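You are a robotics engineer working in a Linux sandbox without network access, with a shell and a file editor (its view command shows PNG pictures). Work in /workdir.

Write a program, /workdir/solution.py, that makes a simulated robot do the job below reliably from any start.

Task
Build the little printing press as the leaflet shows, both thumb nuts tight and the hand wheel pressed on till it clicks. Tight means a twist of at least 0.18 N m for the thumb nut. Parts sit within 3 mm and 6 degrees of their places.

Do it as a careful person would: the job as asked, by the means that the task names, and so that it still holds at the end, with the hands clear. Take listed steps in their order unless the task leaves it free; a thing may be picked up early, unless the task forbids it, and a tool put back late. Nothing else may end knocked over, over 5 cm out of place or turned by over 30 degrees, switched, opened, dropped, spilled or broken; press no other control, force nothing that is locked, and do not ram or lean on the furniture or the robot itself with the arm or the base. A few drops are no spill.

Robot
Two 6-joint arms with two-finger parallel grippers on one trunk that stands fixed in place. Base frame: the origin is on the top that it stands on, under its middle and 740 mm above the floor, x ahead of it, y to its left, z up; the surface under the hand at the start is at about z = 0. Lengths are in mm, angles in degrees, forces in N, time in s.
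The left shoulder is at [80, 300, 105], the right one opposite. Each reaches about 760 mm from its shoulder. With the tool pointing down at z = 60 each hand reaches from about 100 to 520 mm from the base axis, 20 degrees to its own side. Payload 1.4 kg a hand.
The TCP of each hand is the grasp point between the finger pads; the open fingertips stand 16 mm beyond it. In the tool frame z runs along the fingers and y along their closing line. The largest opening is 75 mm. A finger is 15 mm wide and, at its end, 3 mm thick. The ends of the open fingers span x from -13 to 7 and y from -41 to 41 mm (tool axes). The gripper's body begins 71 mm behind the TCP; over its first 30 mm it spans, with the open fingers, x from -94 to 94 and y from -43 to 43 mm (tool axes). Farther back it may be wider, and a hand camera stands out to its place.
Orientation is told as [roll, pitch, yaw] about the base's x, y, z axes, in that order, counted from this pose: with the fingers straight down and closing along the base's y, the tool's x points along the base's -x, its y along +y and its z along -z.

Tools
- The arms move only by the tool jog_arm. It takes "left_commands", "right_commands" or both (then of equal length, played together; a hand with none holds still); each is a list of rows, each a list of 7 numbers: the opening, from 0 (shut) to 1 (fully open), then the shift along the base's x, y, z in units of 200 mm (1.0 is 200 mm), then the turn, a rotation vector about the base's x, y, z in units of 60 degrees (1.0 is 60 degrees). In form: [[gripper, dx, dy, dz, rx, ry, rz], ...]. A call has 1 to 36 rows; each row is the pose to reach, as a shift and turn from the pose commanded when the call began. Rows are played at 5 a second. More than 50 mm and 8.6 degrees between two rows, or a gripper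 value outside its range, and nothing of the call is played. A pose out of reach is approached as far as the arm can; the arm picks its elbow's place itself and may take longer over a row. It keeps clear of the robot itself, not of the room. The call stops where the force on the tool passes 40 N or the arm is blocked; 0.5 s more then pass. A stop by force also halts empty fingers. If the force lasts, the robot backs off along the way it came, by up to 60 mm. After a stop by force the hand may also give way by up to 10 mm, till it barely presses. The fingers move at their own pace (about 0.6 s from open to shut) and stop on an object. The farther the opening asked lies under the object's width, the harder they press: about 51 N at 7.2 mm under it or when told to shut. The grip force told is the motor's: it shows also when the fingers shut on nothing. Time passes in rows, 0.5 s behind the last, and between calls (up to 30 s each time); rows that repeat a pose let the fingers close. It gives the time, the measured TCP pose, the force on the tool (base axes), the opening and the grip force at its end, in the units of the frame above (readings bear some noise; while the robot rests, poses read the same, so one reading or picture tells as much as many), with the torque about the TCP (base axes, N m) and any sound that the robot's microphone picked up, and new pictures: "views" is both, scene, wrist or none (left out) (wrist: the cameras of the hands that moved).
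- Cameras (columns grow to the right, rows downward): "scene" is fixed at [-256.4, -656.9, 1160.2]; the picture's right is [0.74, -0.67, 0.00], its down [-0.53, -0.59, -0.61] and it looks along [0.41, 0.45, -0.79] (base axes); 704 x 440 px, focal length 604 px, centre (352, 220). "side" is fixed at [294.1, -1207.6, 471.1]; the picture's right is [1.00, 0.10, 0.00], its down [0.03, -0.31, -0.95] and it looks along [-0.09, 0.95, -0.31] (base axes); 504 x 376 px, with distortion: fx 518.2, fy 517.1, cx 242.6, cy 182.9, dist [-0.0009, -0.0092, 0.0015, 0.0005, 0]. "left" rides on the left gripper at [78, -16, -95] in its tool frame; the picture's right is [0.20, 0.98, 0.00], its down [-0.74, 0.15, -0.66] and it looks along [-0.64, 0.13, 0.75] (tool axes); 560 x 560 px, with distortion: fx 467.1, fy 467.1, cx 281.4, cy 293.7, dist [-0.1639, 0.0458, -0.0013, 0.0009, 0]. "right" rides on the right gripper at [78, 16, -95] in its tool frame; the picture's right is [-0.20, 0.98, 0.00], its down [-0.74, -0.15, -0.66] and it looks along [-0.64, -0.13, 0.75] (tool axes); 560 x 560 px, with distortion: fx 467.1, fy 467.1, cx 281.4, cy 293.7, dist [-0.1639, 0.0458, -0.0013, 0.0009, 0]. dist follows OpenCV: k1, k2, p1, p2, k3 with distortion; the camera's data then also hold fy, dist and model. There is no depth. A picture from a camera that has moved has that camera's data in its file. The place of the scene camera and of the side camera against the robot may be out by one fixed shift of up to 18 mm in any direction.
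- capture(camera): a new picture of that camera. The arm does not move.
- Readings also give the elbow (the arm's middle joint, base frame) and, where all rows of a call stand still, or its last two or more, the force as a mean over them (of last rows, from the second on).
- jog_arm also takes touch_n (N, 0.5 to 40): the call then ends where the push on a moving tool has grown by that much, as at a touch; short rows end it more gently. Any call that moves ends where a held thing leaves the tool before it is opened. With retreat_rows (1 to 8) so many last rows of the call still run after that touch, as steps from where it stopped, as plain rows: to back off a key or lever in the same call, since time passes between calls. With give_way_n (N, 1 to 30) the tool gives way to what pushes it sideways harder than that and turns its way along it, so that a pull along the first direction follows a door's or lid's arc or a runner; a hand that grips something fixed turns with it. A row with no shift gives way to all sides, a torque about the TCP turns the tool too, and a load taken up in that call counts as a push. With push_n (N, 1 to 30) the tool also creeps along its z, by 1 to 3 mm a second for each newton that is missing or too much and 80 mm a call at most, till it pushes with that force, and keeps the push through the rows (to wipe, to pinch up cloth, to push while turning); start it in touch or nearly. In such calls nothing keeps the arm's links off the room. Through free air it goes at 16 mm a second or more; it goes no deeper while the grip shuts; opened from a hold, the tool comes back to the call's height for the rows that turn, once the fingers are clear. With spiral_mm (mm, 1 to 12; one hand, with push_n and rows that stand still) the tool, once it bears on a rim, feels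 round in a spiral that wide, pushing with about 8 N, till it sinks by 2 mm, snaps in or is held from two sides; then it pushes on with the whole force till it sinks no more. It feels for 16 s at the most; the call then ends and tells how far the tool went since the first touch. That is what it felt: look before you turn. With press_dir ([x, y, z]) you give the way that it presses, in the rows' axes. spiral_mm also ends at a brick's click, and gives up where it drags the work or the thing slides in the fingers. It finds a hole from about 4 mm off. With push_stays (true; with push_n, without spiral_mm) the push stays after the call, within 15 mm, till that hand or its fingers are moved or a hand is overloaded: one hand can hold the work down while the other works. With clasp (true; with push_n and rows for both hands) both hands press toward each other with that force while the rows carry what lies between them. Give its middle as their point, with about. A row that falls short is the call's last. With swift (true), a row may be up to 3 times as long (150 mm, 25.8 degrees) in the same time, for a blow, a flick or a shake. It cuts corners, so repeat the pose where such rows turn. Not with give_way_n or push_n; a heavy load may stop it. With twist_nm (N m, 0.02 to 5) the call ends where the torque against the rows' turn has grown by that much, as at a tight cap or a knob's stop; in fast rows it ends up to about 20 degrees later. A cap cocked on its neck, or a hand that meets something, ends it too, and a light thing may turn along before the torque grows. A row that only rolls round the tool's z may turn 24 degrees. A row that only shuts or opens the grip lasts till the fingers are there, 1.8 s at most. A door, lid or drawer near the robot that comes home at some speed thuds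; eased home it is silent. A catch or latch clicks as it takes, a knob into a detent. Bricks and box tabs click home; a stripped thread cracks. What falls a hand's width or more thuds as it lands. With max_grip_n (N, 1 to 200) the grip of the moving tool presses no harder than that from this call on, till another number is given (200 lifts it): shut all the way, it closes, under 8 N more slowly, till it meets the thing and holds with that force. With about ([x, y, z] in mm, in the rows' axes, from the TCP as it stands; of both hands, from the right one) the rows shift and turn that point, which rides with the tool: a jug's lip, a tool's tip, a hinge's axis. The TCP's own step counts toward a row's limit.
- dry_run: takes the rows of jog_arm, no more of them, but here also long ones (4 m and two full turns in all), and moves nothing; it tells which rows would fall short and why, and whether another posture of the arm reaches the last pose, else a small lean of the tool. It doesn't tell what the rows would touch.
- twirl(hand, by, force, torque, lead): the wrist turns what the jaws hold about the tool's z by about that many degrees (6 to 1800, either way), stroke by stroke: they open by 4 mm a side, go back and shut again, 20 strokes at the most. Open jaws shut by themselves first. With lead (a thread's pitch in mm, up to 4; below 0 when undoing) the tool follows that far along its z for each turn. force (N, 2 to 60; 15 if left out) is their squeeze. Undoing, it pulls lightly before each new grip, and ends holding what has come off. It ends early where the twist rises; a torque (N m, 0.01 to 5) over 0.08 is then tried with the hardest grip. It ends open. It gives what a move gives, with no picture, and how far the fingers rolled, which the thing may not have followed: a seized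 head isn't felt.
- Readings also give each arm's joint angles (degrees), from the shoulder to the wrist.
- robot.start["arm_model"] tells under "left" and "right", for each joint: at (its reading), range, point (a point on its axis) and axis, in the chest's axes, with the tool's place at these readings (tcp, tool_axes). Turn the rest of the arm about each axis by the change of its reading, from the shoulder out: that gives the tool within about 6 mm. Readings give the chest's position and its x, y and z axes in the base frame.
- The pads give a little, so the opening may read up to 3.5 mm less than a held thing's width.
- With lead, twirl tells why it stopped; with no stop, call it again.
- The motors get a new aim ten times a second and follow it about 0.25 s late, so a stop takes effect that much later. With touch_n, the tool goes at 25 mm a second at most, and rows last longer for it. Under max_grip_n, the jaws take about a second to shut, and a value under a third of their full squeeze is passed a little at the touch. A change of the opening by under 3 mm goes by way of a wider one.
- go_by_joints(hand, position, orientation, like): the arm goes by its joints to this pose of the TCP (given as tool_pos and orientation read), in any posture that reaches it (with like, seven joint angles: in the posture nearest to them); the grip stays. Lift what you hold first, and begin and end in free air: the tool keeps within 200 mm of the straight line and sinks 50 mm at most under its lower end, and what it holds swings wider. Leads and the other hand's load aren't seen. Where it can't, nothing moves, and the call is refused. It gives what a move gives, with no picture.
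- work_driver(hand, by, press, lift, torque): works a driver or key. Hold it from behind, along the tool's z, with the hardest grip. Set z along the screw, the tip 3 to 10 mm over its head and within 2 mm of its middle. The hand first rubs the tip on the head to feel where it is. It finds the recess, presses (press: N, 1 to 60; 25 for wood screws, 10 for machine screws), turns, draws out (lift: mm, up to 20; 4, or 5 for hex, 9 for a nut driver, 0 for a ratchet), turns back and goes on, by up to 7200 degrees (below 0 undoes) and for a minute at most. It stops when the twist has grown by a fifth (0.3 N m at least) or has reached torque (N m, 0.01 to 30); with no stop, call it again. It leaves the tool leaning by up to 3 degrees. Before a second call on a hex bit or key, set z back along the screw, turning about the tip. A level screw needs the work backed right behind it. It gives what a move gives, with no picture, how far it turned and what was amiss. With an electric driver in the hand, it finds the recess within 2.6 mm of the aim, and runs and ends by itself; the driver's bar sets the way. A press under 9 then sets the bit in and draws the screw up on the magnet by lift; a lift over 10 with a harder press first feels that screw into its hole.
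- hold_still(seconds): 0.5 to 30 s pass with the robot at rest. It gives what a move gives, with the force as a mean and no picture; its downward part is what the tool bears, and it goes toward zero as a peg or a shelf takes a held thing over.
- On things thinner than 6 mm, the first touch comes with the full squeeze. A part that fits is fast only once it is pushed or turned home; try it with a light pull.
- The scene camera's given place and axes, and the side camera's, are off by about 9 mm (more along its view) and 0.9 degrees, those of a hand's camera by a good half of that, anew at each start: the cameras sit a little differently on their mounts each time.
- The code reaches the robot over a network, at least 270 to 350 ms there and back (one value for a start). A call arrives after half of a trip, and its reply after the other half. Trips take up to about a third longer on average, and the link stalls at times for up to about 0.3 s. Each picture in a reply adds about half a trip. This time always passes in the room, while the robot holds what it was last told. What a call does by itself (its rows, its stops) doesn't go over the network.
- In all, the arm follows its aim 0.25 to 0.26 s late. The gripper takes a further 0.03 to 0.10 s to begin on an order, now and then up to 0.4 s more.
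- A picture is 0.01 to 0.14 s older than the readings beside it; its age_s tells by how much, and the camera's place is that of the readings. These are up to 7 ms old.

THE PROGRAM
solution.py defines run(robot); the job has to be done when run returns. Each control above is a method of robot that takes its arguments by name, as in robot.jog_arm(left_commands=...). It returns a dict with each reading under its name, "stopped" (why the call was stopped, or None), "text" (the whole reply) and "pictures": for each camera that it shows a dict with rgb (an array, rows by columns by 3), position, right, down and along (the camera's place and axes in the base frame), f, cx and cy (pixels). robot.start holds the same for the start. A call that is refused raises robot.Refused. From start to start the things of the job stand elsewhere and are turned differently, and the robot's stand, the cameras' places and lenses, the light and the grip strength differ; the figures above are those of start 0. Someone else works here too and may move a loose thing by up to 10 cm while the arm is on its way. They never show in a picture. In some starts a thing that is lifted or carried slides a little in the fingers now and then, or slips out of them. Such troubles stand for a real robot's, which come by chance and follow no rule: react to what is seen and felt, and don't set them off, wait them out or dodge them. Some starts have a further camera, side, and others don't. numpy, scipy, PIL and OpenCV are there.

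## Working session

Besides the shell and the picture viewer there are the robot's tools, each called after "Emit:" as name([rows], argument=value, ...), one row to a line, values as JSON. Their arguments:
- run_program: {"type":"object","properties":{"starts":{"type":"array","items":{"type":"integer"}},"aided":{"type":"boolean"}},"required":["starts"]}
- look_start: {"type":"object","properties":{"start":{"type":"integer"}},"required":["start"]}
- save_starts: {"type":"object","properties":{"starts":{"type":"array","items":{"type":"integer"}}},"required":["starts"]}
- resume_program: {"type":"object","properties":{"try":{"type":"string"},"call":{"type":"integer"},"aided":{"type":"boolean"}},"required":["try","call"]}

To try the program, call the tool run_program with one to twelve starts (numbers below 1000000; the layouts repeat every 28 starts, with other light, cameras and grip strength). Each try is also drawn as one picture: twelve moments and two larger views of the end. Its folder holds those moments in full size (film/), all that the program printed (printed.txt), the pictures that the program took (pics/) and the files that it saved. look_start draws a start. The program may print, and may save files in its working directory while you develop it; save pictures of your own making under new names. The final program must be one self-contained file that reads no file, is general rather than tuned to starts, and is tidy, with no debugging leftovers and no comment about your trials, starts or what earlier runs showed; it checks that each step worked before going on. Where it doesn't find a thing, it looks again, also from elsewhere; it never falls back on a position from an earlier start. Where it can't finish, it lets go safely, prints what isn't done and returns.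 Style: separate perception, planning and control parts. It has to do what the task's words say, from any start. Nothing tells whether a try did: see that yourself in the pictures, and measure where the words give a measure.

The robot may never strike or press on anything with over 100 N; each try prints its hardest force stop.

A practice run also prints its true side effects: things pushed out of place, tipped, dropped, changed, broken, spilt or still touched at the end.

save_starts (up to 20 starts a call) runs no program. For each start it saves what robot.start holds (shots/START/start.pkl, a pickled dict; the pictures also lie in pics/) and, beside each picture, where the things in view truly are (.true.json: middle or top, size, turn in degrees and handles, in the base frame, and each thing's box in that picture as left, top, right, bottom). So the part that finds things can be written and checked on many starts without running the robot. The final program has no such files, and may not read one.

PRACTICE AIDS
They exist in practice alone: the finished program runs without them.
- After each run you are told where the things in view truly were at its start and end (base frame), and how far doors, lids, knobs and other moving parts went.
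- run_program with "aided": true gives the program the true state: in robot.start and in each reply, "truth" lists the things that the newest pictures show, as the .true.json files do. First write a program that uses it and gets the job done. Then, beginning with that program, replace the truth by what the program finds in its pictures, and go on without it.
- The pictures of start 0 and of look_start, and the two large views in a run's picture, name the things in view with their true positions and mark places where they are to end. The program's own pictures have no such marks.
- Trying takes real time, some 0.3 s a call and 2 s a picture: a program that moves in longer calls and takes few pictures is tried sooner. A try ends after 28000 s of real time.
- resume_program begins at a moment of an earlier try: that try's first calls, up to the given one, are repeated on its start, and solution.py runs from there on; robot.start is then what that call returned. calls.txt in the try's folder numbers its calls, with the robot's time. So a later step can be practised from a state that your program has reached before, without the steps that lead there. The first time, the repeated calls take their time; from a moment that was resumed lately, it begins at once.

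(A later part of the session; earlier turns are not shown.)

```bash
cd /workdir; cat src/p70_arm.py src/p80_eyes.py
```

```text
# =============================================================================
# CONTROL: one arm
# =============================================================================

ROW_UNITS = np.r_[[200.0] * 3, [np.pi / 3] * 3]
ROWS_PER_CALL = 36
MOST_BIAS = np.radians(3.5)


class Setback(Exception):
    """A step went wrong in a way that a new attempt may mend."""


@dataclass
class Load:
    """A held thing, its pose in the tool frame, and the grasp that it was taken with."""
    thing: Thing
    pose: np.ndarray
    grasp: Grasp


def timed(hand, path, speed):
    """One posture per row along a path, with a soft start and end; speed 1 is near the rows' limit."""
    steps = resample(hand, path, 8.0)[0]
    tools = [forward(hand, q) for q in steps]
    effort = np.cumsum([0] + [max(d / 40, a / 6.8, 1e-6) for d, a in map(gap, tools, tools[1:])]) / speed
    count = int(effort[-1]) + 1
    pace = np.convolve(np.ones(count), [0.5, 1, 1, 0.5, 0.15])
    return np.array([np.interp(np.cumsum(pace) / pace.sum() * effort[-1], effort, joint) for joint in steps.T]).T


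class Arm:
    """Moves one arm in world coordinates and takes its pictures.

    The joints are soft, so the arm tells apart where it is (q), where it is meant to be (rest)
    and what the motors were told (sent), which is rest with a bias against friction and load.
    """

    def __init__(self, robot, hand):
        self.robot, self.hand, self.other, self.load = robot, hand, None, None
        self.calibration = Calibration(hand, camera_mount(robot.start, hand))
        self.q = self.rest = self.sent = backward(hand, read_pose(robot.start, hand))
        self.bias, self.play, self.grip = np.zeros(6), np.zeros(6), 1.0
        self.parking = np.radians([20 * SIDES[hand], -35, 105, 70, 0, 0])
        self.lens, self.heard = Picture(robot.start["pictures"][hand]), []
        self.lens.block(finger_pieces(read_pose(robot.start, hand), MAX_OPENING), 8)
        self.read(robot.start)

    @property
    def tool(self):
        return self.calibration.tool(self.q, self.play)

    @property
    def aim(self):
        return self.calibration.tool(self.rest)

    @property
    def foot(self):
        return self.calibration.base @ pose(arm_base(self.hand))

    @property
    def parked(self):
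        return np.abs(self.q - self.parking).max() < 0.1

    @property
    def holding(self):
        return self.load is not None and self.opening > 2

    @property
    def clicked(self):
        return any("snap" in sound or "click" in sound for sound in self.heard)

    @property
    def carried(self):
        return self.load and (self.load.thing.kind.shape, self.load.pose)

    def read(self, reply):
        q = backward(self.hand, read_pose(reply, self.hand))
        self.q, self.play = q, np.clip(self.play + (q - self.q) / JOINT_PLAY, -1, 1)
        self.opening, self.force = reply[self.hand + "_opening"], np.array(reply[self.hand + "_contact_force"])

    def jog(self, rows, **options):
        reply = self.robot.jog_arm(**{self.hand + "_commands": rows}, **options)
        self.read(reply)
        self.other.read(reply)
        self.heard += [reply["heard"]] if "heard" in reply else []
        return reply

    def follow(self, postures, grips=None, **options):
        """Plays one row for each posture; False if a twist that was asked for ended it."""
        postures, grips = list(postures), list(grips or [self.grip] * len(postures))
        while postures:
            origin, rows = forward(self.hand, self.sent), []
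            while postures and len(rows) < ROWS_PER_CALL and (not rows or np.linalg.norm(rows[-1][4:]) < 2.6):
                self.rest, self.grip = postures.pop(0), grips.pop(0)
                self.sent = within_limits(self.rest + self.bias, 0.2)
                rows.append([self.grip, *(difference(origin, forward(self.hand, self.sent)) / ROW_UNITS).tolist()])
            try:
                reply = self.jog(rows, **options)
            except self.robot.Refused as refusal:
                self.sent = backward(self.hand, origin)
                self.rest = self.sent - self.bias
                raise Setback(f"the {self.hand} arm's move was refused: {refusal}")
            trouble = reply["stopped"] or next((key for key in reply if "out of reach" in key), None)
            if trouble:
                self.rest = self.sent = self.q      # after a stop the robot commands the pose that it measures
                if "twist_nm" in options and "torque" in trouble:
                    return False
                self.bias = np.zeros(6)
                raise Setback(f"the {self.hand} arm stopped: {trouble}")
        return True

    def travel(self, path, speed=1.0):
        if not self.load:
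            self.rest, self.bias = self.sent, np.zeros(6)
        self.follow(timed(self.hand, [self.rest, *path[1:]], speed))

    def postures_along(self, tools):
        """Postures on straight lines from the present aim through these tool poses."""
        path, before = [self.rest], self.aim
        for tool in tools:
            distance, angle = gap(before, tool)
            count = int((distance + 2 * angle) / 10) + 1
            path += [self.calibration.joints(between(before, tool, k / count)) for k in range(1, count + 1)]
            before = tool
        if np.isnan(path).any():
            raise Setback(f"the {self.hand} arm is too short for a move")
        return [self.rest] + [within_limits(q, 0.3) for q in path[1:]]

    def line(self, *tools, speed=0.25, **options):
        return self.follow(timed(self.hand, self.postures_along(tools), speed), **options)

    def draw(self, way):
        """Moves straight on from where the tool is, as far as the arm reaches; the tool leans if it has to."""
        postures = [within_reach(self, pose(way * share) @ self.tool) for share in (0.25, 0.5, 0.75, 1)]
        self.line(self.tool, *[self.calibration.tool(q) for q in postures if not np.isnan(q).any()])

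    def compliance(self, point, direction):
        """How far a point of the tool gives way to each newton along a direction."""
        give = self.push(point, direction)
        return 1000 * float(give @ (STIFFNESS * give))

    def settle(self, tolerance=0.8, point=(0, 0, 10), run_up=None, tries=4):
        """Corrects the pose in free air until the readings show a point of the tool within the tolerance.

        With a run-up, each correction comes in from that side, so that friction holds the joints as it will further on.
        """
        for k in range(tries):
            distance = np.linalg.norm(apply(self.tool, point) - apply(self.aim, point))
            if distance < tolerance and gap(self.tool, self.aim)[1] < max(0.6, tolerance):
                return
            gain = 0.9 if distance > 2.5 else 0.6
            self.bias = np.clip(self.bias + gain * (self.rest - self.q), -MOST_BIAS, MOST_BIAS)
            if run_up is None:
                self.follow([self.rest])
            else:
                self.line(pose(run_up) @ self.aim, self.aim)

    def push(self, point, force):
        """The change of the joints' aims that makes a point of the tool press with a force."""
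        return thrust(self.calibration.links(self.rest), apply(self.aim, point), force)

    def press(self, tool, point, force, speed=0.1):
        """Moves straight to a pose and presses on from there with a force at a point of the tool."""
        straight = self.postures_along([tool])
        self.follow(timed(self.hand, straight + [straight[-1] + self.push(point, force)], speed))

    def set_opening(self, opening):
        self.grip = float(np.clip(opening / MAX_OPENING, 0, 1))
        self.jog([[self.grip, 0, 0, 0, 0, 0, 0]] * 3)

    def capture(self):
        """A picture placed by the readings alone, with the hand's own fingers and load blocked out."""
        picture = Picture(self.robot.capture(camera=self.hand)["pictures"][self.hand])
        picture.pose = self.tool @ self.calibration.mount
        picture.held = finger_pieces(np.eye(4), self.opening) + ([self.carried] if self.load else [])
        picture.block([(shape, self.tool @ t) for shape, t in picture.held], 8)
        picture.q, picture.play, picture.other_q = self.q, self.play, self.other.q
        picture.sighting = self.calibration.sight(picture, self.q, self.play)
        self.place(picture)
        return picture

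    def look(self):
        """A picture placed by the readings and the grid."""
        picture = self.capture()
        if picture.sighting is not None:
            self.calibration.learn(picture.sighting)
        self.place(picture)
        return picture

    def place(self, picture):
        picture.pose = self.calibration.best_pose(picture.q, picture.play, picture.sighting)
        picture.tool = picture.pose @ inverse(self.calibration.mount)
        own = arm_pieces(self, picture.q)
        body = own[:2] + own[-1:] + arm_pieces(self.other, picture.other_q) + [(MAST, self.calibration.base)]
        picture.robot = ([(shape, picture.tool @ t, 1.0) for shape, t in picture.held]
                         + [(shape, t, 0.0) for shape, t in body if picture.meets(shape, t)])
        picture.occluders, picture.grey = picture.robot, self.lens.grey
# =============================================================================
# CONTROL: going about and looking
# =============================================================================

TALLEST_PART = 150.0
WORK_AREA = np.array([[20.0, -440.0], [590.0, 690.0]])
LOW_SPACE = (block((-200, 900), 1200, (0, TALLEST_PART)), np.eye(4))
UNSEEN = [(block((500, 900), 1200, (0, 900)), np.eye(4)), (block(900, (560, 900), (0, 900)), np.eye(4))]
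WELL_SEEN = 0.42


class Workplace:
    """The two arms in their scene: planned moves, pictures, and what these tell of the parts."""

    def __init__(self, robot):
        self.robot, self.scene, self.area = robot, Scene(), WORK_AREA
        self.arms = left, right = [Arm(robot, hand) for hand in SIDES]
        left.other, right.other = right, left

    def go(self, arm, goal, alone=True):
        """Moves an arm to a posture along a clear path, once the other arm is out of the way."""
        if alone:
            self.park(arm.other)
        path = plan_path(Room(arm, self.scene), arm.rest, goal, arm.opening, arm.carried)
        if path is None:
            raise Setback(f"the {arm.hand} arm has no clear way")
        arm.travel(path, 0.6 if arm.load else 1.0)

    def park(self, arm):
        if not arm.parked:
            self.go(arm, arm.parking, alone=False)

    def open_hand(self, arm):
        if arm.grip < 1 and not arm.load and Room(arm, self.scene).clearance(arm.q, MAX_OPENING) > 5:
            arm.set_opening(MAX_OPENING)

    def look(self, arm):
        picture = arm.look()
        self.scene.cast_on([picture])
        return picture

    def cover(self, arm, points, pictures, take, need=2.0, detail=36):
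        """Adds pictures until each point is shown well enough, as far as the arm can show it."""
        need = need - sum((shown(p, points) for p in pictures), np.zeros(len(points)))
        survey = Survey(Room(arm, self.scene, other_q=arm.other.parking), points)
        while (q := survey.next(np.maximum(need, 0), len(points) / detail)) is not None:
            with suppress(Setback):
                self.go(arm, q)
                self.open_hand(arm)
                pictures.append(take(arm))
                need -= shown(pictures[-1], points)

    def calibrate(self):
        """Calibrates both arms and returns pictures of all that they reach, taken from above any part."""
        self.scene.fixtures, self.scene.bounds = [(MAST, np.eye(4))], [LOW_SPACE] + UNSEEN
        for arm in self.arms:
            arm.line(shift(z=TALLEST_PART - 8 - arm.aim[2, 3]) @ arm.aim, speed=0.5)
            arm.travel([arm.rest, raised(arm.hand, arm.rest, TALLEST_PART + 55), arm.parking])
        points, pictures = ground_points(*self.area, 20).reshape(-1, 3), {arm: [] for arm in self.arms}
        for arm, taken in pictures.items():
            for need in (2, 4, 6):
                if len(arm.calibration.sightings) < 6:
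                    self.cover(arm, points[SIDES[arm.hand] * (points[:, 1] - 100) > -80], taken, Arm.capture, need)
                    arm.calibration.learn_afresh([p.sighting for p in taken if p.sighting is not None])
            if len(arm.calibration.sightings) < 3:
                raise Setback(f"the {arm.hand} camera does not show the grid of the work board")
        tie_together(*[arm.calibration for arm in self.arms], self.robot.start)
        for arm, taken in pictures.items():
            for picture in taken:
                arm.place(picture)
        return pictures

    def map_out(self, taken):
        """Finds the board, the leaflet and the walls in each arm's pictures; returns all the pictures."""
        scene, base, pictures = self.scene, self.arms[0].calibration.base, sum(taken.values(), [])
        scene.board, foot = find_board_and_leaflet(pictures)
        scene.fixtures, scene.feet = [(MAST, base), (LEAFLET, pose(foot))], [(ARM_FOOT, arm.foot) for arm in self.arms]
        scene.cast_on(pictures)
        for arm in self.arms:
            arm.lens.grey[:] = board_grey(taken[arm], scene.board)
        wall = find_side_wall(pictures, base, scene.board)
        scene.bounds = [LOW_SPACE, (block((-10, 400), 1200, (0, 900)), shift(scene.board[1, 0])),
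                        (block(900, (-15, 400), (0, 900)), base @ shift(y=wall))]
        self.area = np.array([[WORK_AREA[0, 0], scene.board[0, 1] - 130], [WORK_AREA[1, 0], wall - 20]])
        return pictures

    def take_stock(self):
        """Finds all that the work needs, then frees the space down to the table for the arms."""
        scene, pictures = self.scene, self.map_out(self.calibrate())
        find_parts(STOCK, scene, pictures, self.area)
        if scene.missing():
            self.search(scene.missing(), self.area, pictures, need=3, detail=150)
        if FRAME in scene.missing():
            raise Setback("the frame is not to be seen")
        scene.cast_on(pictures)
        scene.rests = [(t.kind, t.pose) for t in scene.loose() if t.kind.chocks or not t.kind.small]
        scene.wood = find_strips(pictures, scene.board)
        right = min([scene.board[0, 1] - 95] + [t.middle[1] - 120 for t in scene.things])
        scene.bounds = scene.bounds[1:] + [(block((130, 900), (-600, 0), (0, 130)), shift(y=right))]
        scene.things += [Thing(kind, scene.frame.pose, lying=False) for kind in scene.missing()]
        self.orient_frame(pictures)

    def search(self, kinds, area, pictures, need=2.0, detail=36):
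        """Looks over an area, adding to the pictures, and returns those of the parts that lie in it."""
        area = np.clip(area, *self.area)
        points = ground_points(*area, 20).reshape(-1, 3)
        points = points[[Obstacles(self.scene.fixtures).from_points(p[None], 1) > 0 for p in points]]
        for arm in self.arms_near(points.mean(0)):
            self.cover(arm, points, pictures, self.look, need, detail)
        return find_parts(kinds, self.scene, pictures, area) if pictures else []

    def seek(self, kind, near):
        """The pose of a part that has gone astray, looked for ever farther from a point."""
        pictures = []
        for radius, need, detail in ((130, 2, 12), (130, 4, 36), (300, 2.5, 36), (1500, 3, 150)):
            for thing in self.search([kind], near[:2] + [[-radius], [radius]], pictures, need, detail):
                there = kind is FRAME or self.look_over(thing)
                self.scene.things.remove(thing)
                if there:
                    return thing.pose
        raise Setback(f"the {kind.name} is not to be found")

    def arms_near(self, point):
        return sorted(self.arms, key=lambda a: (a.holding, np.linalg.norm(point - arm_base(a.hand)) + 130 * a.parked))

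    def view(self, point, distance, earlier=(), direction=Z, see=None, arm=None):
        """A picture of a point, from another side than the earlier pictures, or None."""
        shun = [p.pose[:3, 3] - point for p in earlier]
        for arm in [arm, arm.other] if arm else self.arms_near(point):
            room = Room(arm, self.scene, other_q=arm.other.parking)
            views = plan_views(room, point, distance * np.array([1, 0.85, 0.7, 1.25, 1.6]), direction, shun, see=see)
            for q, _ in itertools.islice(views, 4):
                with suppress(Setback):
                    self.go(arm, q)
                    self.open_hand(arm)
                    return self.look(arm)
        return None

    def examine(self, thing, fitter, arm=None):
        """Fits a thing to two close pictures, or to more while it stays in doubt; None if there is no view of it."""
        kind, pictures, fit = thing.kind, [], None
        top = thing.middle + (apply(thing.pose, kind.shape.corners)[:, 2].max() + 3 - thing.middle[2]) * Z
        for enough in (None, 0.55, WELL_SEEN, 0.0):
            views = (self.view(thing.middle, 120 + 1.3 * kind.radius, pictures, see=see, arm=arm) for see in (top[None], None))
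            pictures += itertools.islice(filter(None, views), 1)
            self.scene.cast_on(pictures, [thing])
            if enough is not None and sum(len(outline(kind.shape, thing.pose, p).points) for p in pictures) > 40:
                fit = fitter(thing, self.scene, pictures)
                note("examine", kind.name, len(pictures), fit.score, fit.support, difference(thing.pose, fit.pose) / RADIANS)
                if not 0.25 < fit.score < enough:
                    break
        return fit

    def look_over(self, thing, arm=None, fitter=settle_pose):
        """Brings the pose of a thing up to date; False if it is seen not to be there."""
        fit = self.examine(thing, fitter, arm)
        if fit and fit.score > WELL_SEEN:
            self.scene.place(thing, fit.pose)
        return fit is None or fit.score > WELL_SEEN

    def locate(self, thing, arm=None):
        """Finds out where a thing lies now."""
        if thing.lying and self.look_over(thing, arm):
            return
        astray = [thing] + self.scene.built() * (thing.kind is FRAME)
        for part in astray:
            part.lying = False
        self.scene.place(thing, self.seek(thing.kind, thing.middle))
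        for part in astray:
            part.lying = True

    def orient_frame(self, pictures):
        """Tells the frame's front from its back by the name plate."""
        frame, views = self.scene.frame, []
        self.locate(frame)
        for side in [turn(Z, 180 * k) for k in range(6)]:
            evidence = name_plate_evidence(frame.pose, pictures + views)
            note("name plate", evidence)
            if abs(evidence) > 1.5:
                break
            plate, outward = apply(frame.pose @ side, NAME_PLATE), -(frame.pose @ side)[:3, 1]
            views += filter(None, [self.view(plate.mean(0), 190, views, outward + Z, plate + 2 * outward)])
        if evidence < 0:
            frame.pose = frame.pose @ turn(Z, 180)
```

```bash
cd /workdir; cat src/p60_clearance.py src/p50_scene.py src/p62_survey.py
```

```text
# =============================================================================
# PLANNING: clearance, paths and viewpoints
# =============================================================================

FAR = 30.0
STUD_RADIUS = 3.0
ARM_GUARD = 25.0        # the robot itself keeps its arms this far apart
OWN_ARM_SCALE = 2.5     # how much more a distance from the own arm counts, being known exactly


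class Obstacles:
    """Placed shapes to keep clear of, with the ground under them if a scene is given."""

    def __init__(self, pieces, scene=None):
        self.scene, self.pieces = scene, [(shape, inverse(t)) for shape, t in pieces]
        corners = [apply(t, shape.corners) for shape, t in pieces]
        self.low = np.array([c.min(0) for c in corners]).reshape(-1, 3)
        self.high = np.array([c.max(0) for c in corners]).reshape(-1, 3)

    def from_points(self, points, limit=FAR):
        """The least distance of the points from any obstacle, up to a limit."""
        low, high = points.min(0), points.max(0)
        if self.scene is not None and low[2] < limit + BOARD_TOP:
            beside = np.maximum(-self.scene.inside_board(points), points[:, 2] - BOARD_TOP)
            limit = min(limit, low[2], beside.min())
        for k in np.flatnonzero(np.maximum(self.low - high, low - self.high).max(1) < max(limit, 0)):
            shape, into = self.pieces[k]
            local = apply(into, points)
            local = local[np.maximum(shape.low - local, local - shape.high).max(1) < max(limit, 0)]
            if len(local):
                limit = min(limit, shape.distances(local).min())
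        return float(limit)

    def from_pieces(self, pieces, limit=FAR):
        """The same for placed shapes; one with a coarse skin keeps a little more distance."""
        for shape, t in pieces:
            slack, middle = max(0.0, 0.6 * shape.grain - STUD_RADIUS), t[:3, :3] @ shape.middle + t[:3, 3]
            reach = shape.radius + max(limit + slack, 0)
            if (np.maximum(self.low - middle, middle - self.high).max(1) < reach).any() or middle[2] < reach + BOARD_TOP:
                limit = self.from_points(apply(t, shape.skin), limit + slack) - slack
        return limit

    def crowd(self, points, margin):
        """Which of the points lie within a margin of any obstacle."""
        near = points[:, 2] < BOARD_TOP + margin
        for (shape, into), low, high in zip(self.pieces, self.low, self.high):
            close = np.maximum(low - points, points - high).max(1) < margin
            if close.any():
                near[close] |= shape.distances(apply(into, points[close])).min(1) < margin
        return near

    def hide(self, eye, points):
        hidden = np.zeros(len(points), bool)
        for shape, into in self.pieces:
            hidden |= shape.hides(apply(into, eye), apply(into, points), 0.0)
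        return hidden


UPPER_ARM = Obstacles([(UPPER_ARM_GUARD, np.eye(4))])


def arm_pieces(arm, q):
    """The placed shapes of a whole arm."""
    links = arm.calibration.links(q)
    pieces = [(ARM_LINKS[k], links[k]) for k in ARM_LINKS]
    pieces += hand_pieces(links[-1] @ pose(TCP_OFFSET), arm.opening, arm.carried)
    return pieces + [(ARM_FOOT, arm.foot)]


class Room:
    """What one arm has to keep clear of: the scene, the other arm and its own shoulder."""

    def __init__(self, arm, scene, without=(), other_q=None):
        self.arm = arm
        self.things = Obstacles(scene.obstacles(without))
        self.opaque = Obstacles(scene.obstacles(without) + [(ARM_FOOT, arm.foot)])
        self.obstacles = Obstacles(scene.obstacles(without) + scene.bounds + [(FOOT_GUARD, arm.foot)], scene)
        self.other_arm = Obstacles(arm_pieces(arm.other, arm.other.q if other_q is None else other_q))

    def hides(self, eye, points):
        return self.opaque.hide(eye, points) | self.other_arm.hide(eye, points)

    def clearance(self, q, opening, load=None, limit=FAR):
        """The least distance of the arm, its hand and a load from anything."""
        if joint_margin(q) < 0.5:
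            return -FAR
        links = self.arm.calibration.links(q)
        pieces = hand_pieces(links[-1] @ pose(TCP_OFFSET), opening, load)
        balls = np.vstack([apply(links[k], ARM_BALLS[k]) for k in ARM_BALLS])
        limit = self.things.from_points(apply(links[1], UPPER_ARM_BALLS), limit + ARM_BALL_RADIUS) - ARM_BALL_RADIUS
        for obstacles, guard in ((self.obstacles, 0.0), (self.other_arm, ARM_GUARD)):
            limit = obstacles.from_points(balls, limit + guard + ARM_BALL_RADIUS) - ARM_BALL_RADIUS
            limit = obstacles.from_pieces(pieces, limit) - guard
        return min(limit, OWN_ARM_SCALE * (self.own_clearance(q, opening, load) - 2.5))

    def own_clearance(self, q, opening, load):
        """The hand's distance from the space that the robot guards around its upper arm, by the readings."""
        links = link_poses(self.arm.hand, q)
        tool = inverse(links[1]) @ links[-1] @ pose(TCP_OFFSET)
        camera = apply(tool @ self.arm.calibration.nominal_mount, [-CAMERA_DEPTH * Z])
        limit = UPPER_ARM.from_points(camera, FAR + CAMERA_RADIUS) - CAMERA_RADIUS
        return UPPER_ARM.from_pieces(hand_pieces(tool, opening, load)[1:], min(limit, FAR / 2))

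    def passable(self, path, opening, load, margin):
        """Whether a path keeps the margin, or near its ends as much of it as they have."""
        ends = np.array([self.clearance(q, opening, load, margin) for q in (path[0], path[-1])])
        steps, lengths = resample(self.arm.hand, path, 14.0)
        for k in np.argsort(np.abs(np.arange(len(steps)) % 4 - 1.5), kind="stable"):
            needed = min(margin, *(ends - 1 + margin / 100 * np.array([lengths[k], lengths[-1] - lengths[k]])))
            if self.clearance(steps[k], opening, load, margin) < needed:
                return False
        return True


def sweep(hand, a, b):
    """Roughly how far the farthest point of the hand travels between two postures."""
    distance, angle = gap(forward(hand, a), forward(hand, b))
    return distance + 2.2 * angle


def resample(hand, path, stride):
    """Postures along a path, about a stride apart, and the way covered up to each."""
    steps, lengths = [path[0]], [0.0]
    for a, b in zip(path, path[1:]):
        length = sweep(hand, a, (a + b) / 2) + sweep(hand, (a + b) / 2, b)
        count = int(length / stride) + 1
        steps += [a + (b - a) * k / count for k in range(1, count + 1)]
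        lengths += list(lengths[-1] + length * np.arange(1, count + 1) / count)
    return np.array(steps), np.array(lengths)


def within_limits(q, margin=4.0):
    return np.clip(q, JOINT_LIMITS[0] + np.radians(margin), JOINT_LIMITS[1] - np.radians(margin))


def raised(hand, q, height):
    """The posture with the tool lifted to a height; it leans and draws in as far as it has to."""
    tool = forward(hand, q)
    inward = np.r_[unit((arm_base(hand) - tool[:3, 3])[:2]), 0]
    for draw in range(0, 300, 25):
        higher = backward(hand, pose(max(0.0, height - tool[2, 3]) * Z + draw * inward) @ tool)
        if not np.isnan(higher).any() and joint_margin(within_limits(higher)) > 1:
            return within_limits(higher)
    return q


def within_reach(arm, tool):
    """The posture for a tool pose; the tool leans outward about its TCP if the wrist demands it."""
    axis = unit(np.cross(tool[:3, 3] - arm_base(arm.hand), Z))
    leans = [displaced(tool, np.r_[0, 0, 0, np.radians(lean) * axis]) for lean in range(0, 30, 2)]
    postures = map(arm.calibration.joints, leans)
    return next((q for q in postures if joint_margin(q) > 2), within_limits(arm.calibration.joints(tool), 1.0))


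def plan_path(room, start, goal, opening, load=None):
    """Postures that lead from start to goal without touching anything, or None."""
    if np.isnan(goal).any():
        return None
    hand, rng = room.arm.hand, np.random.default_rng(0)

    @lru_cache(maxsize=None)
    def path(k):
        if k < 6:
            ends, z = [start, goal] * (k > 0), (0, 120, 170, 210, 260, 320)[k]
        else:
            ends, z = [start, within_limits((start + goal) / 2 + rng.normal(0, 0.3, 6)), goal], rng.uniform(150, 300)
        return [start] + [raised(hand, q, z) for q in ends] + [goal]

    options = ((path(k), margin) for margin, count in ((22, 6), (12, 16), (5, 50)) for k in range(count))
    return next((way for way, margin in options if room.passable(way, opening, load, margin)), None)


def reach_cost(arm, tools):
    """For many tool poses at once: inf out of reach, else the more the nearer a joint is to its limit."""
    margin = joint_margin(arm.calibration.joints(tools))
    into = inverse(arm.calibration.base)
    for corner in ((85, 0, -100), (-80, 0, -85)):
        points = apply(into, tools[..., :3, :3] @ corner + tools[..., :3, 3])
        cramped = (np.linalg.norm(points[..., :2] - arm_base(arm.hand)[:2], axis=-1) < 65) & (points[..., 2] < 160)
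        margin = np.where(cramped, -1.0, margin)
    return np.where(margin > 2.5, 5 / np.maximum(margin, 2.5), np.inf)


def shifted(tools, vectors):
    """Many poses, each moved by a vector."""
    moved = np.array(tools)
    moved[..., :3, 3] += vectors
    return moved


@lru_cache(maxsize=None)
def tool_orientations():
    leans = [np.eye(3)] + [turn(apply(turn(Z, a), X), lean)[:3, :3]
                           for lean in (12, 25, 38, 52) for a in range(0, 360, 30)]
    return np.array([lean @ turn(Z, yaw)[:3, :3] @ TOOL_DOWN for lean in leans for yaw in range(0, 360, 15)])


def plan_views(room, point, distances, direction=Z, shun=(), lowest=0.0, see=None):
    """Postures, the best first, from which the hand's camera shows a point clear of the fingers.

    The camera should lie toward direction from the point and away from the directions in shun;
    the TCP stays above lowest; most of the points in see must be in plain sight.
    """
    arm, mount = room.arm, room.arm.calibration.mount
    rotations = np.tile(tool_orientations(), (len(distances), 1, 1))
    ranges = np.repeat(distances, len(tool_orientations()))
    toward_camera = -rotations @ mount[:3, :3] @ unit((0, -0.24, 1))
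    tools = np.tile(np.eye(4), (len(rotations), 1, 1))
    tools[:, :3, :3], tools[:, :3, 3] = rotations, point + toward_camera * ranges[:, None] - rotations @ mount[:3, 3]
    postures = arm.calibration.joints(tools)
    cost = reach_cost(arm, tools) + 6 * (1 - toward_camera @ unit(direction)) + 2.5 * np.abs(np.log(ranges / distances[0]))
    cost += 0.25 * np.nan_to_num(np.abs(postures - arm.q).sum(1))
    for earlier in shun:
        cost += 4 * np.exp((toward_camera @ unit(earlier) - 1) / 0.12)
    cost[(tools[:, 2, 3] < lowest) | (toward_camera[:, 2] < 0.3)] = np.inf
    order = np.argsort(cost)[:np.isfinite(cost).sum()]
    for point in HAND_TIPS:
        order = order[~room.obstacles.crowd(tools[order, :3, :3] @ point + tools[order, :3, 3], 15)]
    in_sight = (k for k in order if see is None or room.hides(apply(tools[k], mount[:3, 3]), see).mean() < 0.3)
    for k in itertools.islice(in_sight, 300):
        if all(room.clearance(postures[k], opening, arm.carried, 16) > 15 for opening in (MAX_OPENING, arm.opening)):
            yield postures[k], float(cost[k])
# =============================================================================
# PERCEPTION: the scene
# =============================================================================

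@dataclass(eq=False)
class Thing:
    """One part, where it was last seen, whether it is thought to lie there, and the seat that it was put in."""
    kind: Kind
    pose: np.ndarray
    lying: bool = True
    seat: np.ndarray = None

    @property
    def middle(self):
        return apply(self.pose, self.kind.middle)


class Scene:
    """The parts, the fixtures around them, the arms' feet, and the bounds of the space that the arms may use."""

    def __init__(self):
        self.things, self.fixtures, self.bounds, self.feet = [], [], [], []
        self.rests, self.wood = [], np.zeros((0, 2))     # where parts lay on strips, and where bare strips show
        self.board = np.array([[-np.inf] * 2, [np.inf] * 2])

    @property
    def frame(self):
        return next(t for t in self.things if t.kind is FRAME)

    def built(self):
        return [t for t in self.things if t.seat is not None]

    def loose(self):
        return [t for t in self.things if t.seat is None and t.kind is not FRAME]

    def neighbours(self, thing):
        """The loose things near a thing, the nearest first."""
        others = [t for t in self.loose() if t.lying and t is not thing]
        gaps = [Obstacles([(thing.kind.shape, thing.pose)]).from_pieces([(t.kind.shape, t.pose)], 120) for t in others]
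        return [others[k] for k in np.argsort(gaps) if gaps[k] < 100]

    def missing(self):
        return list((Counter(STOCK) - Counter(t.kind for t in self.things)).elements())

    def place(self, thing, t):
        """Notes a thing's new pose. The frame keeps its front and takes along what is built into it."""
        if thing.kind is FRAME:
            carry = min((t @ s for s in HALF_TURN), key=lambda option: gap(option, thing.pose)[1]) @ inverse(thing.pose)
            for part in [thing] + self.built():
                part.pose = carry @ part.pose
        else:
            thing.pose = thing.kind.nearest(t, thing.pose)

    def misfit(self, thing):
        """How far a built-in thing lies from its seat along the frame's axes, and by what angle."""
        local = thing.kind.nearest(inverse(self.frame.pose) @ thing.pose, thing.seat)
        return apply(local, thing.kind.middle) - apply(thing.seat, thing.kind.middle), gap(local, thing.seat)[1]

    def inside_board(self, points):
        """How far points lie within the board's edge (below 0 outside)."""
        xy = np.asarray(points)[..., :2]
        return np.minimum(xy - self.board[0], self.board[1] - xy).min(-1)

    def ground(self, points):
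        return np.where(self.inside_board(points) > 0, BOARD_TOP, 0.0)

    def beneath(self, thing):
        return [t for t in self.built() if thing.seat is not None and t.kind is thing.kind.lies_on]

    def floor_at(self, thing):
        """The level of the ground at a thing, or of its chocks, or a little over the part that it lies on."""
        if self.beneath(thing):
            return apply(self.frame.pose, thing.seat[:3, 3])[2] + 0.8
        resting = any(kind is thing.kind and gap(t, thing.pose)[0] < 10 for kind, t in self.rests)
        return self.ground(thing.middle) + resting * thing.kind.chocks

    def on_wood(self, points):
        return cKDTree(self.wood).query(points[..., :2])[0] < 4

    def cast_on(self, pictures, without=()):
        """Notes in each picture what may hide other things in it."""
        for picture in pictures:
            pieces = [(shape, t, 0.0) for shape, t in self.obstacles(without) if picture.meets(shape, t)]
            picture.occluders = picture.robot + pieces

    def obstacles(self, without=()):
        return self.fixtures + [(t.kind.shape, t.pose) for t in self.things if t.lying and t not in without]
def view_worth(lens, cameras, points):
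    """How well a camera at one pose or at each of many shows each point, from 0 to 1."""
    offsets = points - cameras[..., None, :3, 3]
    distance = np.linalg.norm(offsets, axis=-1)
    near, steep = np.clip((560 - distance) / 200, 0, 1), np.clip((-offsets[..., 2] / distance - 0.45) / 0.25, 0, 1)
    return lens.sees(lens.pixels(offsets @ cameras[..., :3, :3]), 20) * near * steep


def shown(picture, points):
    """How well a picture that was taken shows each point."""
    worth = view_worth(picture, picture.pose, points)
    seen = np.flatnonzero(worth)
    worth[seen] *= ~picture.hides(points[seen])
    return worth


@lru_cache(maxsize=None)
def high_postures(count=1500):
    """Postures spread over an arm's reach that hold its hand high and point it more or less down."""
    rng, postures = np.random.default_rng(0), []
    while len(postures) < count:
        q = np.radians(rng.uniform([-95, -50, 35, 45, -35, -105], [95, 44, 130, 83, 35, 105]))
        tool = forward("left", q)
        if 175 < tool[2, 3] < 300 and tool[2, 2] < -0.55:
            postures.append(q)
    return np.array(postures)


class Survey:
    """Chooses, one after another, the views of an arm that add most to what is seen of some points."""

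    def __init__(self, room, points):
        arm = room.arm
        self.room, self.points, self.postures = room, points, high_postures()
        self.cameras = np.array([arm.calibration.tool(q) @ arm.calibration.mount for q in self.postures])
        self.worth = np.vstack([view_worth(arm.lens, cameras, points).astype(np.float32)
                                for cameras in np.array_split(self.cameras, 15)])
        self.checked = set()

    def check(self, k):
        self.checked.add(k)
        arm, q, eye = self.room.arm, self.postures[k], self.cameras[k, :3, 3]
        if self.room.clearance(q, MAX_OPENING, arm.carried, 16) < 15:
            self.worth[k] = 0
        else:
            seen = np.flatnonzero(self.worth[k])
            own = Obstacles(arm_pieces(arm, q)[:2])
            self.worth[k, seen] *= ~(self.room.hides(eye, self.points[seen]) | own.hide(eye, self.points[seen]))

    def next(self, need, least_gain):
        """The next posture, given how much is still needed of each point; None if no view adds enough."""
        way = 1 + 0.12 * np.abs(self.postures - self.room.arm.q).sum(1)
        gain = np.minimum(self.worth, need).sum(1)
        while gain.max() > least_gain:
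            k = int(np.argmax(gain * (gain > least_gain) / way))
            if k in self.checked:
                self.worth[np.linalg.norm(self.cameras[:, :3, 3] - self.cameras[k, :3, 3], axis=1) < 50] = 0
                return self.postures[k]
            self.check(k)
            gain[k] = np.minimum(self.worth[k], need).sum()
        return None
```

```bash
cd /workdir; cat src/p16_parts.py src/p10_kinematics.py src/p00_geometry.py
```

```text
# =============================================================================
# The parts of the press, and the robot's own body
# =============================================================================
# The frame's x runs along the rollers, toward the hand wheel; its name plate faces -y.

POST_X, STUD_Y, POST_TOP, STUD_TOP = 46.0, 21.0, 118.0, 134.0
BOTH = (-1, 1)
SAME = (np.eye(4),)
HALF_TURN = (np.eye(4), turn(Z, 180))


@dataclass
class Grip:
    """A place for the pads: its middle, the closing line, and how far the fingertips pass it.

    A skew grip holds a part by two of its edges: good enough to move it, not to build it in.
    """
    point: tuple
    across: np.ndarray
    width: float
    leads: tuple
    cost: float = 0.0
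    skew: bool = False


@dataclass(eq=False)
class Kind:
    """A kind of part. Its seats are poses in the frame, reached along the direction opposite to way_out."""
    name: str
    shape: Shape
    colour: str
    grips: list
    seats: list = ()
    entry: float = 0.0              # distance from the seat at which it first has to be in line
    close_fit: float = None         # distance from the seat at which the close fit begins
    sink: float = 3.0               # how far it sinks into the close fit before it surely is in
    drop: float = 4.0               # distance from the seat at which it may be let go
    guided: bool = True             # whether the frame leads it all the way to its seat
    leeway: tuple = (2.0, 2.0, 2.0)     # how far from its seat it may be found
    slides: bool = False            # whether it lies loose in its seat, so that it can be slid into place
    lies_on: "Kind" = None          # the flat part that bears it there
    chocks: float = 0.0             # the height of what keeps it from rolling where it is first found
    alike: tuple = HALF_TURN        # turns that leave it as it is
    round_about: np.ndarray = None
    ups: tuple = (Z,)               # its axes that can point up when it rests, the usual one first
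    way_out: np.ndarray = field(default_factory=Z.copy)
    marks: float = 0.0              # how far to either side of its middle it stands out most
    lookalikes: tuple = ()          # moves that leave it nearly as it is

    @property
    def middle(self):
        return self.shape.middle

    @property
    def radius(self):
        return self.shape.radius

    @property
    def small(self):
        return self.radius < 40

    @property
    def skim(self):
        """How near the fingertips may come to the ground; for a thin part they touch it."""
        return 0.8 if (self.shape.high - self.shape.low).min() > 5 else -0.6

    @cached_property
    def symmetries(self):
        rolls = SAME if self.round_about is None else [turn(self.round_about, a) for a in range(0, 360, 15)]
        return np.array([roll @ t for roll in rolls for t in self.alike])

    def standing(self, up):
        """Its pose when it rests at the origin with this axis up."""
        t = pose(rotation=swing(up, Z))
        middle, lowest = apply(t, self.middle), apply(t, self.shape.corners)[:, 2].min()
        return shift(-middle[0], -middle[1], -lowest) @ t

    def nearest(self, t, reference):
        """Pose t, turned in a way that leaves the part as it is, as near as can be to the reference."""
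        options = [t @ s for s in self.alike]
        if self.round_about is not None:
            axes = [o[:3, :3] @ self.round_about for o in options]
            options = [pose(o[:3, 3], swing(reference[:3, :3] @ self.round_about, axis) @ reference[:3, :3])
                       for o, axis in zip(options, axes)]
        return min(options, key=lambda o: gap(o, reference)[1])


def frame_shape():
    solids = [box(69.7, 64.8, (0, 11.8), 2.0, "teal"), box(31, (-65.3, -64), (1, 11), 0, "yellow")]
    for a in BOTH:
        x = (a * POST_X - 5.9, a * POST_X + 5.9)
        solids += [box(x, 31.8, (11, 23.8), 0.3, "teal"), box(31.7, (a * 47.4, a * 56.6), (49.6, 57), 1.0)]
        for b in BOTH:
            solids += [box(x, (b * 8.5, b * 31.8), (12, POST_TOP), 1.6, "teal"),
                       cylinder(2, 2.85, (117, 133.7 if a != b else 123.7), (a * POST_X, b * STUD_Y), 0.7),
                       cylinder(2, 3.9, (11, 50), (a * 25, b * 52))]
    return Shape(solids, step=3.0)


def bearing_solids(height, paint):
    """An H section with a notch for the shaft in its top."""
    floor, solids = height - 11, []
    for x, y in (((-9.4, -6.5), 13.9), ((6.5, 9.4), 13.9), ((-6.5, 6.5), 7.9)):
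        solids.append(box(x, y, (0, floor), 0.2, paint))
        ear = np.array([(5.4, floor), (y, floor), (y, height), (7.45, height), (5.4, height - 5)])
        solids += [prism(0, ear * (s, 1), x, 0.2, paint) for s in BOTH]
    return solids


def brass_shape():
    lips = [prism(2, np.array([(6.5, 7.9), (-6.5, 7.9), (6.5, 13)]) * s, (22.7, 22.9), 0, "yellow") for s in BOTH]
    return Shape(bearing_solids(22.9, "yellow") + lips, step=1.0)


def white_shape():
    return Shape([s.moved(shift(z=39.9) @ turn(X, 180)) for s in bearing_solids(39.9, "white")], step=1.2)


def roller_shape(shaft_end, paint):
    return Shape([cylinder(0, 16, (-35.6, 35.6), bevel=2.0, paint=paint),
                  cylinder(0, 5, (-57.6, shaft_end), bevel=0.8)], step=2.0)


def bed_shape():
    handles = [box(21.8, (s * 83.2, s * 94.9), (5.7, 21.7), 1.5, "black") for s in BOTH]
    return Shape([box(38.9, 94.9, (0, 5.7), 0.8)] + handles, step=2.5)


def bridge_shape():
    bars = [box((s * 36.6, s * 55.4), 31.9, (0, 7.8), 0.3, "teal") for s in BOTH]
    holes = [edge for a in BOTH for b in BOTH for level, facing in ((0, -1), (7.8, 1))
             for edge in rim(2, 3.75, level, facing, (a * POST_X, b * STUD_Y))]
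    return Shape(bars + [box(36.6, 12.9, (0, 7.8), 0.3, "teal")], holes, step=2.0)


def nut_shape():
    return Shape([cylinder(2, 12.7, (5.6, 15.7), bevel=0.9, paint="yellow"), cylinder(2, 7.2, (0, 6), paint="yellow")],
                 rim(2, 3.35, 15.7, 1) + rim(2, 3.35, 0, -1), step=1.0)


def wheel_shape():
    return Shape([cylinder(0, 27.4, (8.2, 24.2), bevel=1.4, paint="red"),
                  cylinder(0, 10.8, (0, 9), bevel=0.3, paint="red")], rim(0, 5.3, 0, -1))


def skew_grips(height):
    """Grips over two opposite upright edges of a bearing."""
    lines = [apply(turn(Z, angle), X) for angle in (30, 60, -30, -60)]
    return [Grip((0, 0, height), line, round(np.abs(line) @ (18.8, 27.8, 0)), (7,), 4, skew=True) for line in lines]


FRAME = Kind("frame", frame_shape(), "teal", [], alike=SAME)
BRASS = Kind("brass bearing", brass_shape(), "yellow",
             [Grip((0, 0, 13), X, 19, (7, 9)), Grip((0, 0, 12), Y, 28, (7,), 1.5), Grip((0, 0, 12), Z, 23, (7,), 3),
              *skew_grips(13)],
             [shift(s * POST_X, 0, 24) for s in BOTH], entry=94, close_fit=94, drop=30, ups=(Z, X, Y, -Z))
STEEL = Kind("steel roller", roller_shape(57.6, "steel"), "steel",
             [Grip((x, 0, 0), Y, 32, (7, 9), abs(x) / 12) for x in (0, 4, -4, 8, -8)],
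             [shift(z=41)], entry=82, drop=18, guided=False, chocks=5, round_about=X, marks=38)
BED = Kind("bed", bed_shape(), "black", [Grip((0, 89, 15), Y, 12, (7,)), Grip((0, 89, 15), Y, 12, (5, 3.5), 3)],
           [shift(z=57)], entry=61, close_fit=61, guided=False, leeway=(2, 12, 2), slides=True, marks=89)
PAD = Kind("felt pad", Shape([box(27.9, 64.9, (0, 3.7), 0.5, "red")], step=2.5), "red",
           [Grip((0, y, 2), X, 56, (4, 1.5), y / 30) for y in (0, 15, 25, 35, 45)]
           + [Grip((0, y, 2), X, 56, (1, 0, -1), 7) for y in (48, 56)],
           [shift(z=63)], entry=55, drop=6, guided=False, leeway=(8, 12, 2), slides=True, lies_on=BED,
           alike=HALF_TURN + tuple(shift(z=3.7) @ turn(a, 180) for a in (X, Y)))
BLACK = Kind("black roller", roller_shape(77.6, "black"), "black",
             [Grip((x, 0, 0), Y, 32, (7, 9), abs(x) / 10) for x in (0, 8, -8, 16, -16)],
             [shift(z=83)], entry=40, guided=False, leeway=(2, 4.5, 2), chocks=5, alike=SAME, round_about=X,
             lookalikes=(turn(Z, 180), shift(20) @ turn(Z, 180), shift(20), shift(-20)))
WHITE = Kind("white bearing", white_shape(), "white",
             [Grip((0, 0, 31), X, 19, (4, 7)), Grip((0, 0, 22), X, 19, (6,), 1), Grip((0, 0, 30), Y, 28, (6, 9), 1.5),
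              *skew_grips(30)],
             [shift(s * POST_X, 0, 77.5) for s in BOTH], entry=40.5, close_fit=40.5, drop=12, ups=(Z, X, Y, -Z))
BRIDGE = Kind("bridge", bridge_shape(), "teal",
              [Grip((0, 0, 4), Y, 26, (7, 2.5, 0.5)), Grip((POST_X, 0, 4), Y, 64, (7, 2.5), 3)],
              [shift(z=POST_TOP)], entry=16, close_fit=16,
              alike=HALF_TURN + tuple(shift(z=7.8) @ turn(a, 180) for a in (X, Y)))
NUT = Kind("thumb nut", nut_shape(), "yellow", [Grip((0, 0, 11), Y, 25, (5,))],
           [shift(s * POST_X, -s * STUD_Y, 126) for s in BOTH], entry=8, close_fit=8, sink=1.1,
           leeway=(2, 2, 7.3), alike=SAME, round_about=Z, ups=(Z, -Z, X))
WHEEL = Kind("hand wheel", wheel_shape(), "red", [Grip((16, 0, 0), Y, 54, (8, 5)), Grip((16, 0, 20), X, 16, (7,), 2.5)],
             [shift(62.5, 0, 83)], entry=17, close_fit=13, sink=6, leeway=(3, 2, 2), chocks=8, alike=SAME,
             round_about=X, ups=(Z, -X), way_out=X, lookalikes=(shift(32.4) @ turn(Z, 180),))
STOCK = [FRAME, BRASS, BRASS, STEEL, BED, PAD, BLACK, WHITE, WHITE, BRIDGE, NUT, NUT, WHEEL]
SEARCH_ORDER = [(FRAME,), (BRIDGE,), (PAD,), (WHEEL,), (BRASS, NUT), (BED,), (BLACK,), (STEEL,), (WHITE,)]


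def finger_solids(side):
    """One finger in the tool frame, as four pieces from its tip to its root."""
    levels = [(15.9, (-7.6, 5.1), (0.3, 3.3)), (-12.5, (-28.8, 6.4), (0.3, 7.3)), (-37.4, (-54, 6.0), (2.0, 18.5)),
              (-50, (-81, 5.8), (3.0, 24.2)), (-55, (-105, 6.0), (2.0, 26)), (-70, (-105, 6.5), (0.3, 27))]
    rings = [[(x, side * y, z) for x in xs for y in ys] for z, xs, ys in levels]
    return [Solid(sum(rings[a:b], []), 0.4) for a, b in ((0, 2), (1, 3), (2, 4), (3, 6))]


FINGERS = {side: Shape(finger_solids(side)) for side in BOTH}
FINGERTIPS = {side: Shape(FINGERS[side].solids[:1], step=50, grain=3.5) for side in BOTH}
FINGER_ROOTS = {side: Shape(FINGERS[side].solids[1:], step=50, grain=6.0) for side in BOTH}
PALM = Shape([box((-96, 8), 43, (-100, -71))], step=50, grain=7.0)
HAND_MOTOR = Shape([cylinder(2, 32, (-200, -95), (-44, 0))], step=50, grain=11.0)
CAMERA_BRACKET = Shape([box((64, 106), 36, (-126, -82)), box((-20, 80), 30, (-136, -108))], step=50, grain=11.0)
CAMERA_DEPTH, CAMERA_RADIUS = 11.0, 17.0
HAND_TIPS = [(x, side * y, z) for x, y, z in ((0, 40, 16), (-45, 50, -30), (-100, 60, -60), (100, 30, -90)) for side in BOTH]
ARM_LINKS = {1: Shape([box(34, 40, (-30, 295))], step=50),
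             2: Shape([box((-90, 30), 40, (-30, 50)), box((-90, -30), 32, (0, 280))], step=50),
             3: Shape([box((-80, 35), 36, (-35, 110))], step=50)}
ARM_BALLS = {2: [(-60, 0, z) for z in range(40, 250, 35)], 3: [(0, 0, 0), (0, 0, 74), (-45, 0, 74)]}
UPPER_ARM_BALLS = [(-6, 0, z) for z in range(70, 270, 24)]
ARM_BALL_RADIUS = 40.0
ARM_FOOT = Shape([cylinder(2, 44, (-105, 30)), box(38, 102, (-105, -99))], step=50)
# The robot itself keeps a hand out of these spaces around its own arm.
FOOT_GUARD = Shape([cylinder(2, 50, (-105, 10)), box(52, 116, (-105, -86))], step=50)
UPPER_ARM_GUARD = Shape([Solid([(*p, z) for z, r in ((-46, 14), (-28, 40), (0, 49), (50, 49), (85, 35))
                                for p in circle(r, sides=16)]), cylinder(2, 35, (0, 295))], step=50)
MAST = Shape([cylinder(2, 53, (0, 55)), cylinder(2, 45, (0, 115)),
              cylinder(2, 25, (0, 600)).moved(shift(z=100) @ turn(Y, -20))], step=50)
TABLE = block(600, 600, (-20, 0))


def finger_pieces(tool, opening):
    return [(FINGERS[side], tool @ shift(y=side * opening / 2)) for side in BOTH]


def hand_pieces(tool, opening, load=None):
    """The placed shapes of a hand and of its load, which is a shape and its pose in the tool frame."""
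    pieces = [(CAMERA_BRACKET, tool), (PALM, tool), (HAND_MOTOR, tool)] + ([(load[0], tool @ load[1])] if load else [])
    return pieces + [(part[side], tool @ shift(y=side * opening / 2))
                     for part in (FINGERTIPS, FINGER_ROOTS) for side in BOTH]
# =============================================================================
# Kinematics
# =============================================================================

SIDES = {"left": 1, "right": -1}
LINKS = np.array([[0, 0, 0], [20, 0, 0], [0, 0, 264], [-60, 0, 245], [0, 0, 74], [0, 0, 0]], float)
JOINT_AXES = np.array([Z, Y, Y, Y, X, Z])
SPINS = np.cross(np.eye(3), JOINT_AXES[:, None])
JOINT_LIMITS = np.radians([[-140, -88, 2, -88, -88, -118], [140, 118, 175, 88, 88, 118]])
TCP_OFFSET = np.array([44.0, 0.0, 166.3])
LINK_MASSES = [(1, 1.5, (0, 0, 130)), (2, 1.0, (-54, 0, 122)), (3, 0.5, (0, 0, 55)), (4, 0.4, (0, 0, 35)),
               (5, 0.8, (10, 0, 75))]
TOOL_DOWN = np.diag([-1.0, 1.0, -1.0])
MAX_OPENING = 75.0
STIFFNESS = np.array([80, 80, 80, 10, 10, 10.0])     # of the joints, in N m per radian


def arm_base(hand):
    return np.array([59.9, 300.0 * SIDES[hand], 105.0])


def link_poses(hand, q):
    steps = np.tile(np.eye(4), (6, 1, 1))
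    steps[:, :3, :3] += np.sin(q)[:, None, None] * SPINS + (1 - np.cos(q))[:, None, None] * (SPINS @ SPINS)
    steps[:, :3, 3] = LINKS
    steps[0, :3, 3] = arm_base(hand)
    return list(itertools.accumulate(steps, np.matmul))


def forward(hand, q):
    return link_poses(hand, q)[-1] @ pose(TCP_OFFSET)


def backward(hand, tool):
    """Joint angles (elbow up) for one tool pose or many; NaN where the arm is too short."""
    r = tool[..., :3, :3]
    wrist = tool[..., :3, 3] - r @ TCP_OFFSET - arm_base(hand)
    swivel = np.arctan2(wrist[..., 1], wrist[..., 0])
    c, s = np.cos(swivel)[..., None], np.sin(swivel)[..., None]
    ahead, aside = c * r[..., 0, :] + s * r[..., 1, :], c * r[..., 1, :] - s * r[..., 0, :]
    pitch = (np.arctan2(ahead[..., 2], r[..., 2, 2]) + 0.5) % (2 * np.pi) - 0.5
    out = np.hypot(wrist[..., 0], wrist[..., 1]) - LINKS[1, 0] - LINKS[4, 2] * np.sin(pitch)
    up = wrist[..., 2] - LINKS[4, 2] * np.cos(pitch)
    upper, lower = LINKS[2, 2], np.linalg.norm(LINKS[3])
    cosine = (out ** 2 + up ** 2 - upper ** 2 - lower ** 2) / (2 * upper * lower)
    bend = np.arccos(np.where(np.abs(cosine) < 1, cosine, np.nan))
    shoulder = np.arctan2(out, up) - np.arctan2(lower * np.sin(bend), upper + lower * np.cos(bend))
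    elbow = bend + np.arctan2(-LINKS[3, 0], LINKS[3, 2])
    return np.stack([swivel, shoulder, elbow, pitch - shoulder - elbow,
                     -np.arcsin(np.clip(aside[..., 2], -1, 1)), np.arctan2(aside[..., 0], aside[..., 1])], -1)


def joint_margin(q):
    """Degrees left to the nearest joint limit; a nearly straight elbow counts as one."""
    margin = np.degrees(np.minimum(q - JOINT_LIMITS[0], JOINT_LIMITS[1] - q))
    margin[..., 2] = np.minimum(margin[..., 2], (np.degrees(q[..., 2]) - 22) / 2)
    return np.nan_to_num(margin.min(-1), nan=-99.0)


def gravity_torques(links):
    torques = np.zeros(6)
    for link, mass, centre in LINK_MASSES:
        point = apply(links[link], centre)
        for j in range(1, link + 1):
            lever, axis = (point - links[j][:3, 3]) / 1000, links[j][:3, :3] @ JOINT_AXES[j]
            torques[j] += 9.81 * mass * (lever[0] * axis[1] - lever[1] * axis[0])
    return torques


def thrust(links, point, force):
    """How far the joints have to be commanded past their places to push with a force (N) at a point."""
    levers = [np.cross(link[:3, :3] @ axis, point - link[:3, 3]) / 1000 for link, axis in zip(links, JOINT_AXES)]
    return np.array(levers) @ force / STIFFNESS


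def read_pose(reply, hand):
    turned = Rotation.from_euler("xyz", reply[hand + "_orientation"], degrees=True).as_matrix()
    return pose(reply[hand + "_tool_pos"], turned @ TOOL_DOWN)


def camera_mount(start, hand):
    """The nominal pose of a hand's camera in its tool frame."""
    return inverse(read_pose(start, hand)) @ Picture(start["pictures"][hand]).pose
"""Builds the little printing press with a two-armed robot.

The file has three parts. PERCEPTION places each hand camera against the grid of
the work board and fits solid models of the parts to the pictures. PLANNING
chooses grasps, viewpoints and paths. CONTROL moves the arms and carries out the
leaflet's steps, checking each one. Lengths are in mm; poses are 4 x 4 matrices.
"""
import itertools
from collections import Counter
from contextlib import suppress
from copy import copy
from dataclasses import dataclass, field, replace
from functools import cached_property, lru_cache

import cv2
import numpy as np
from scipy import ndimage
from scipy.spatial import ConvexHull, cKDTree
from scipy.spatial.transform import Rotation

# =============================================================================
# Geometry
# =============================================================================

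X, Y, Z = np.eye(3)


def unit(v):
    v = np.asarray(v, float)
    return v / np.maximum(np.linalg.norm(v, axis=-1, keepdims=True), 1e-12)


def exp_so3(v):
    return cv2.Rodrigues(np.asarray(v, float))[0]


def log_so3(r):
    return Rotation.from_matrix(r).as_rotvec()


def nearest_rotation(m):
    u, _, vt = np.linalg.svd(m)
    return u @ vt


def pose(position=(0, 0, 0), rotation=None):
    t = np.eye(4)
    t[:3, 3] = position
    if rotation is not None:
        t[:3, :3] = rotation
    return t


def shift(x=0.0, y=0.0, z=0.0):
    return pose((x, y, z))


def turn(axis, degrees):
    return pose(rotation=exp_so3(unit(axis) * np.radians(degrees)))


def twist(v):
    """The pose made of a shift v[:3] and a rotation vector v[3:] (radians)."""
    return pose(v[:3], exp_so3(v[3:]))


def inverse(t):
    return pose(-t[:3, :3].T @ t[:3, 3], t[:3, :3].T)


def apply(t, points):
    return np.asarray(points, float) @ t[:3, :3].T + t[:3, 3]


def difference(a, b):
    """Shift and rotation vector (radians) that lead from pose a to pose b."""
    return np.r_[b[:3, 3] - a[:3, 3], log_so3(b[:3, :3] @ a[:3, :3].T)]


def displaced(t, d):
    """Pose t shifted by d[:3] and turned about its own origin by d[3:]."""
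    return pose(t[:3, 3] + d[:3], exp_so3(d[3:]) @ t[:3, :3])


def gap(a, b):
    """Distance (mm) and angle (degrees) between two poses."""
    d = difference(a, b)
    return float(np.linalg.norm(d[:3])), float(np.degrees(np.linalg.norm(d[3:])))


def between(a, b, u):
    return displaced(a, difference(a, b) * u)


def angle_between(a, b):
    return float(np.degrees(np.arccos(np.clip(unit(a) @ unit(b), -1, 1))))


def swing(a, b):
    """The smallest rotation that takes direction a to direction b."""
    a, b = unit(a), unit(b)
    axis = np.cross(a, b)
    if np.linalg.norm(axis) < 1e-9:
        return np.eye(3) if a @ b > 0 else exp_so3(np.pi * unit(np.cross(a, X if abs(a[0]) < 0.9 else Y)))
    return exp_so3(unit(axis) * np.arccos(np.clip(a @ b, -1, 1)))


def heading(t):
    return float(np.degrees(np.arctan2(t[1, 0], t[0, 0])))


def wrap(angle, period=360.0):
    return (angle + period / 2) % period - period / 2
```

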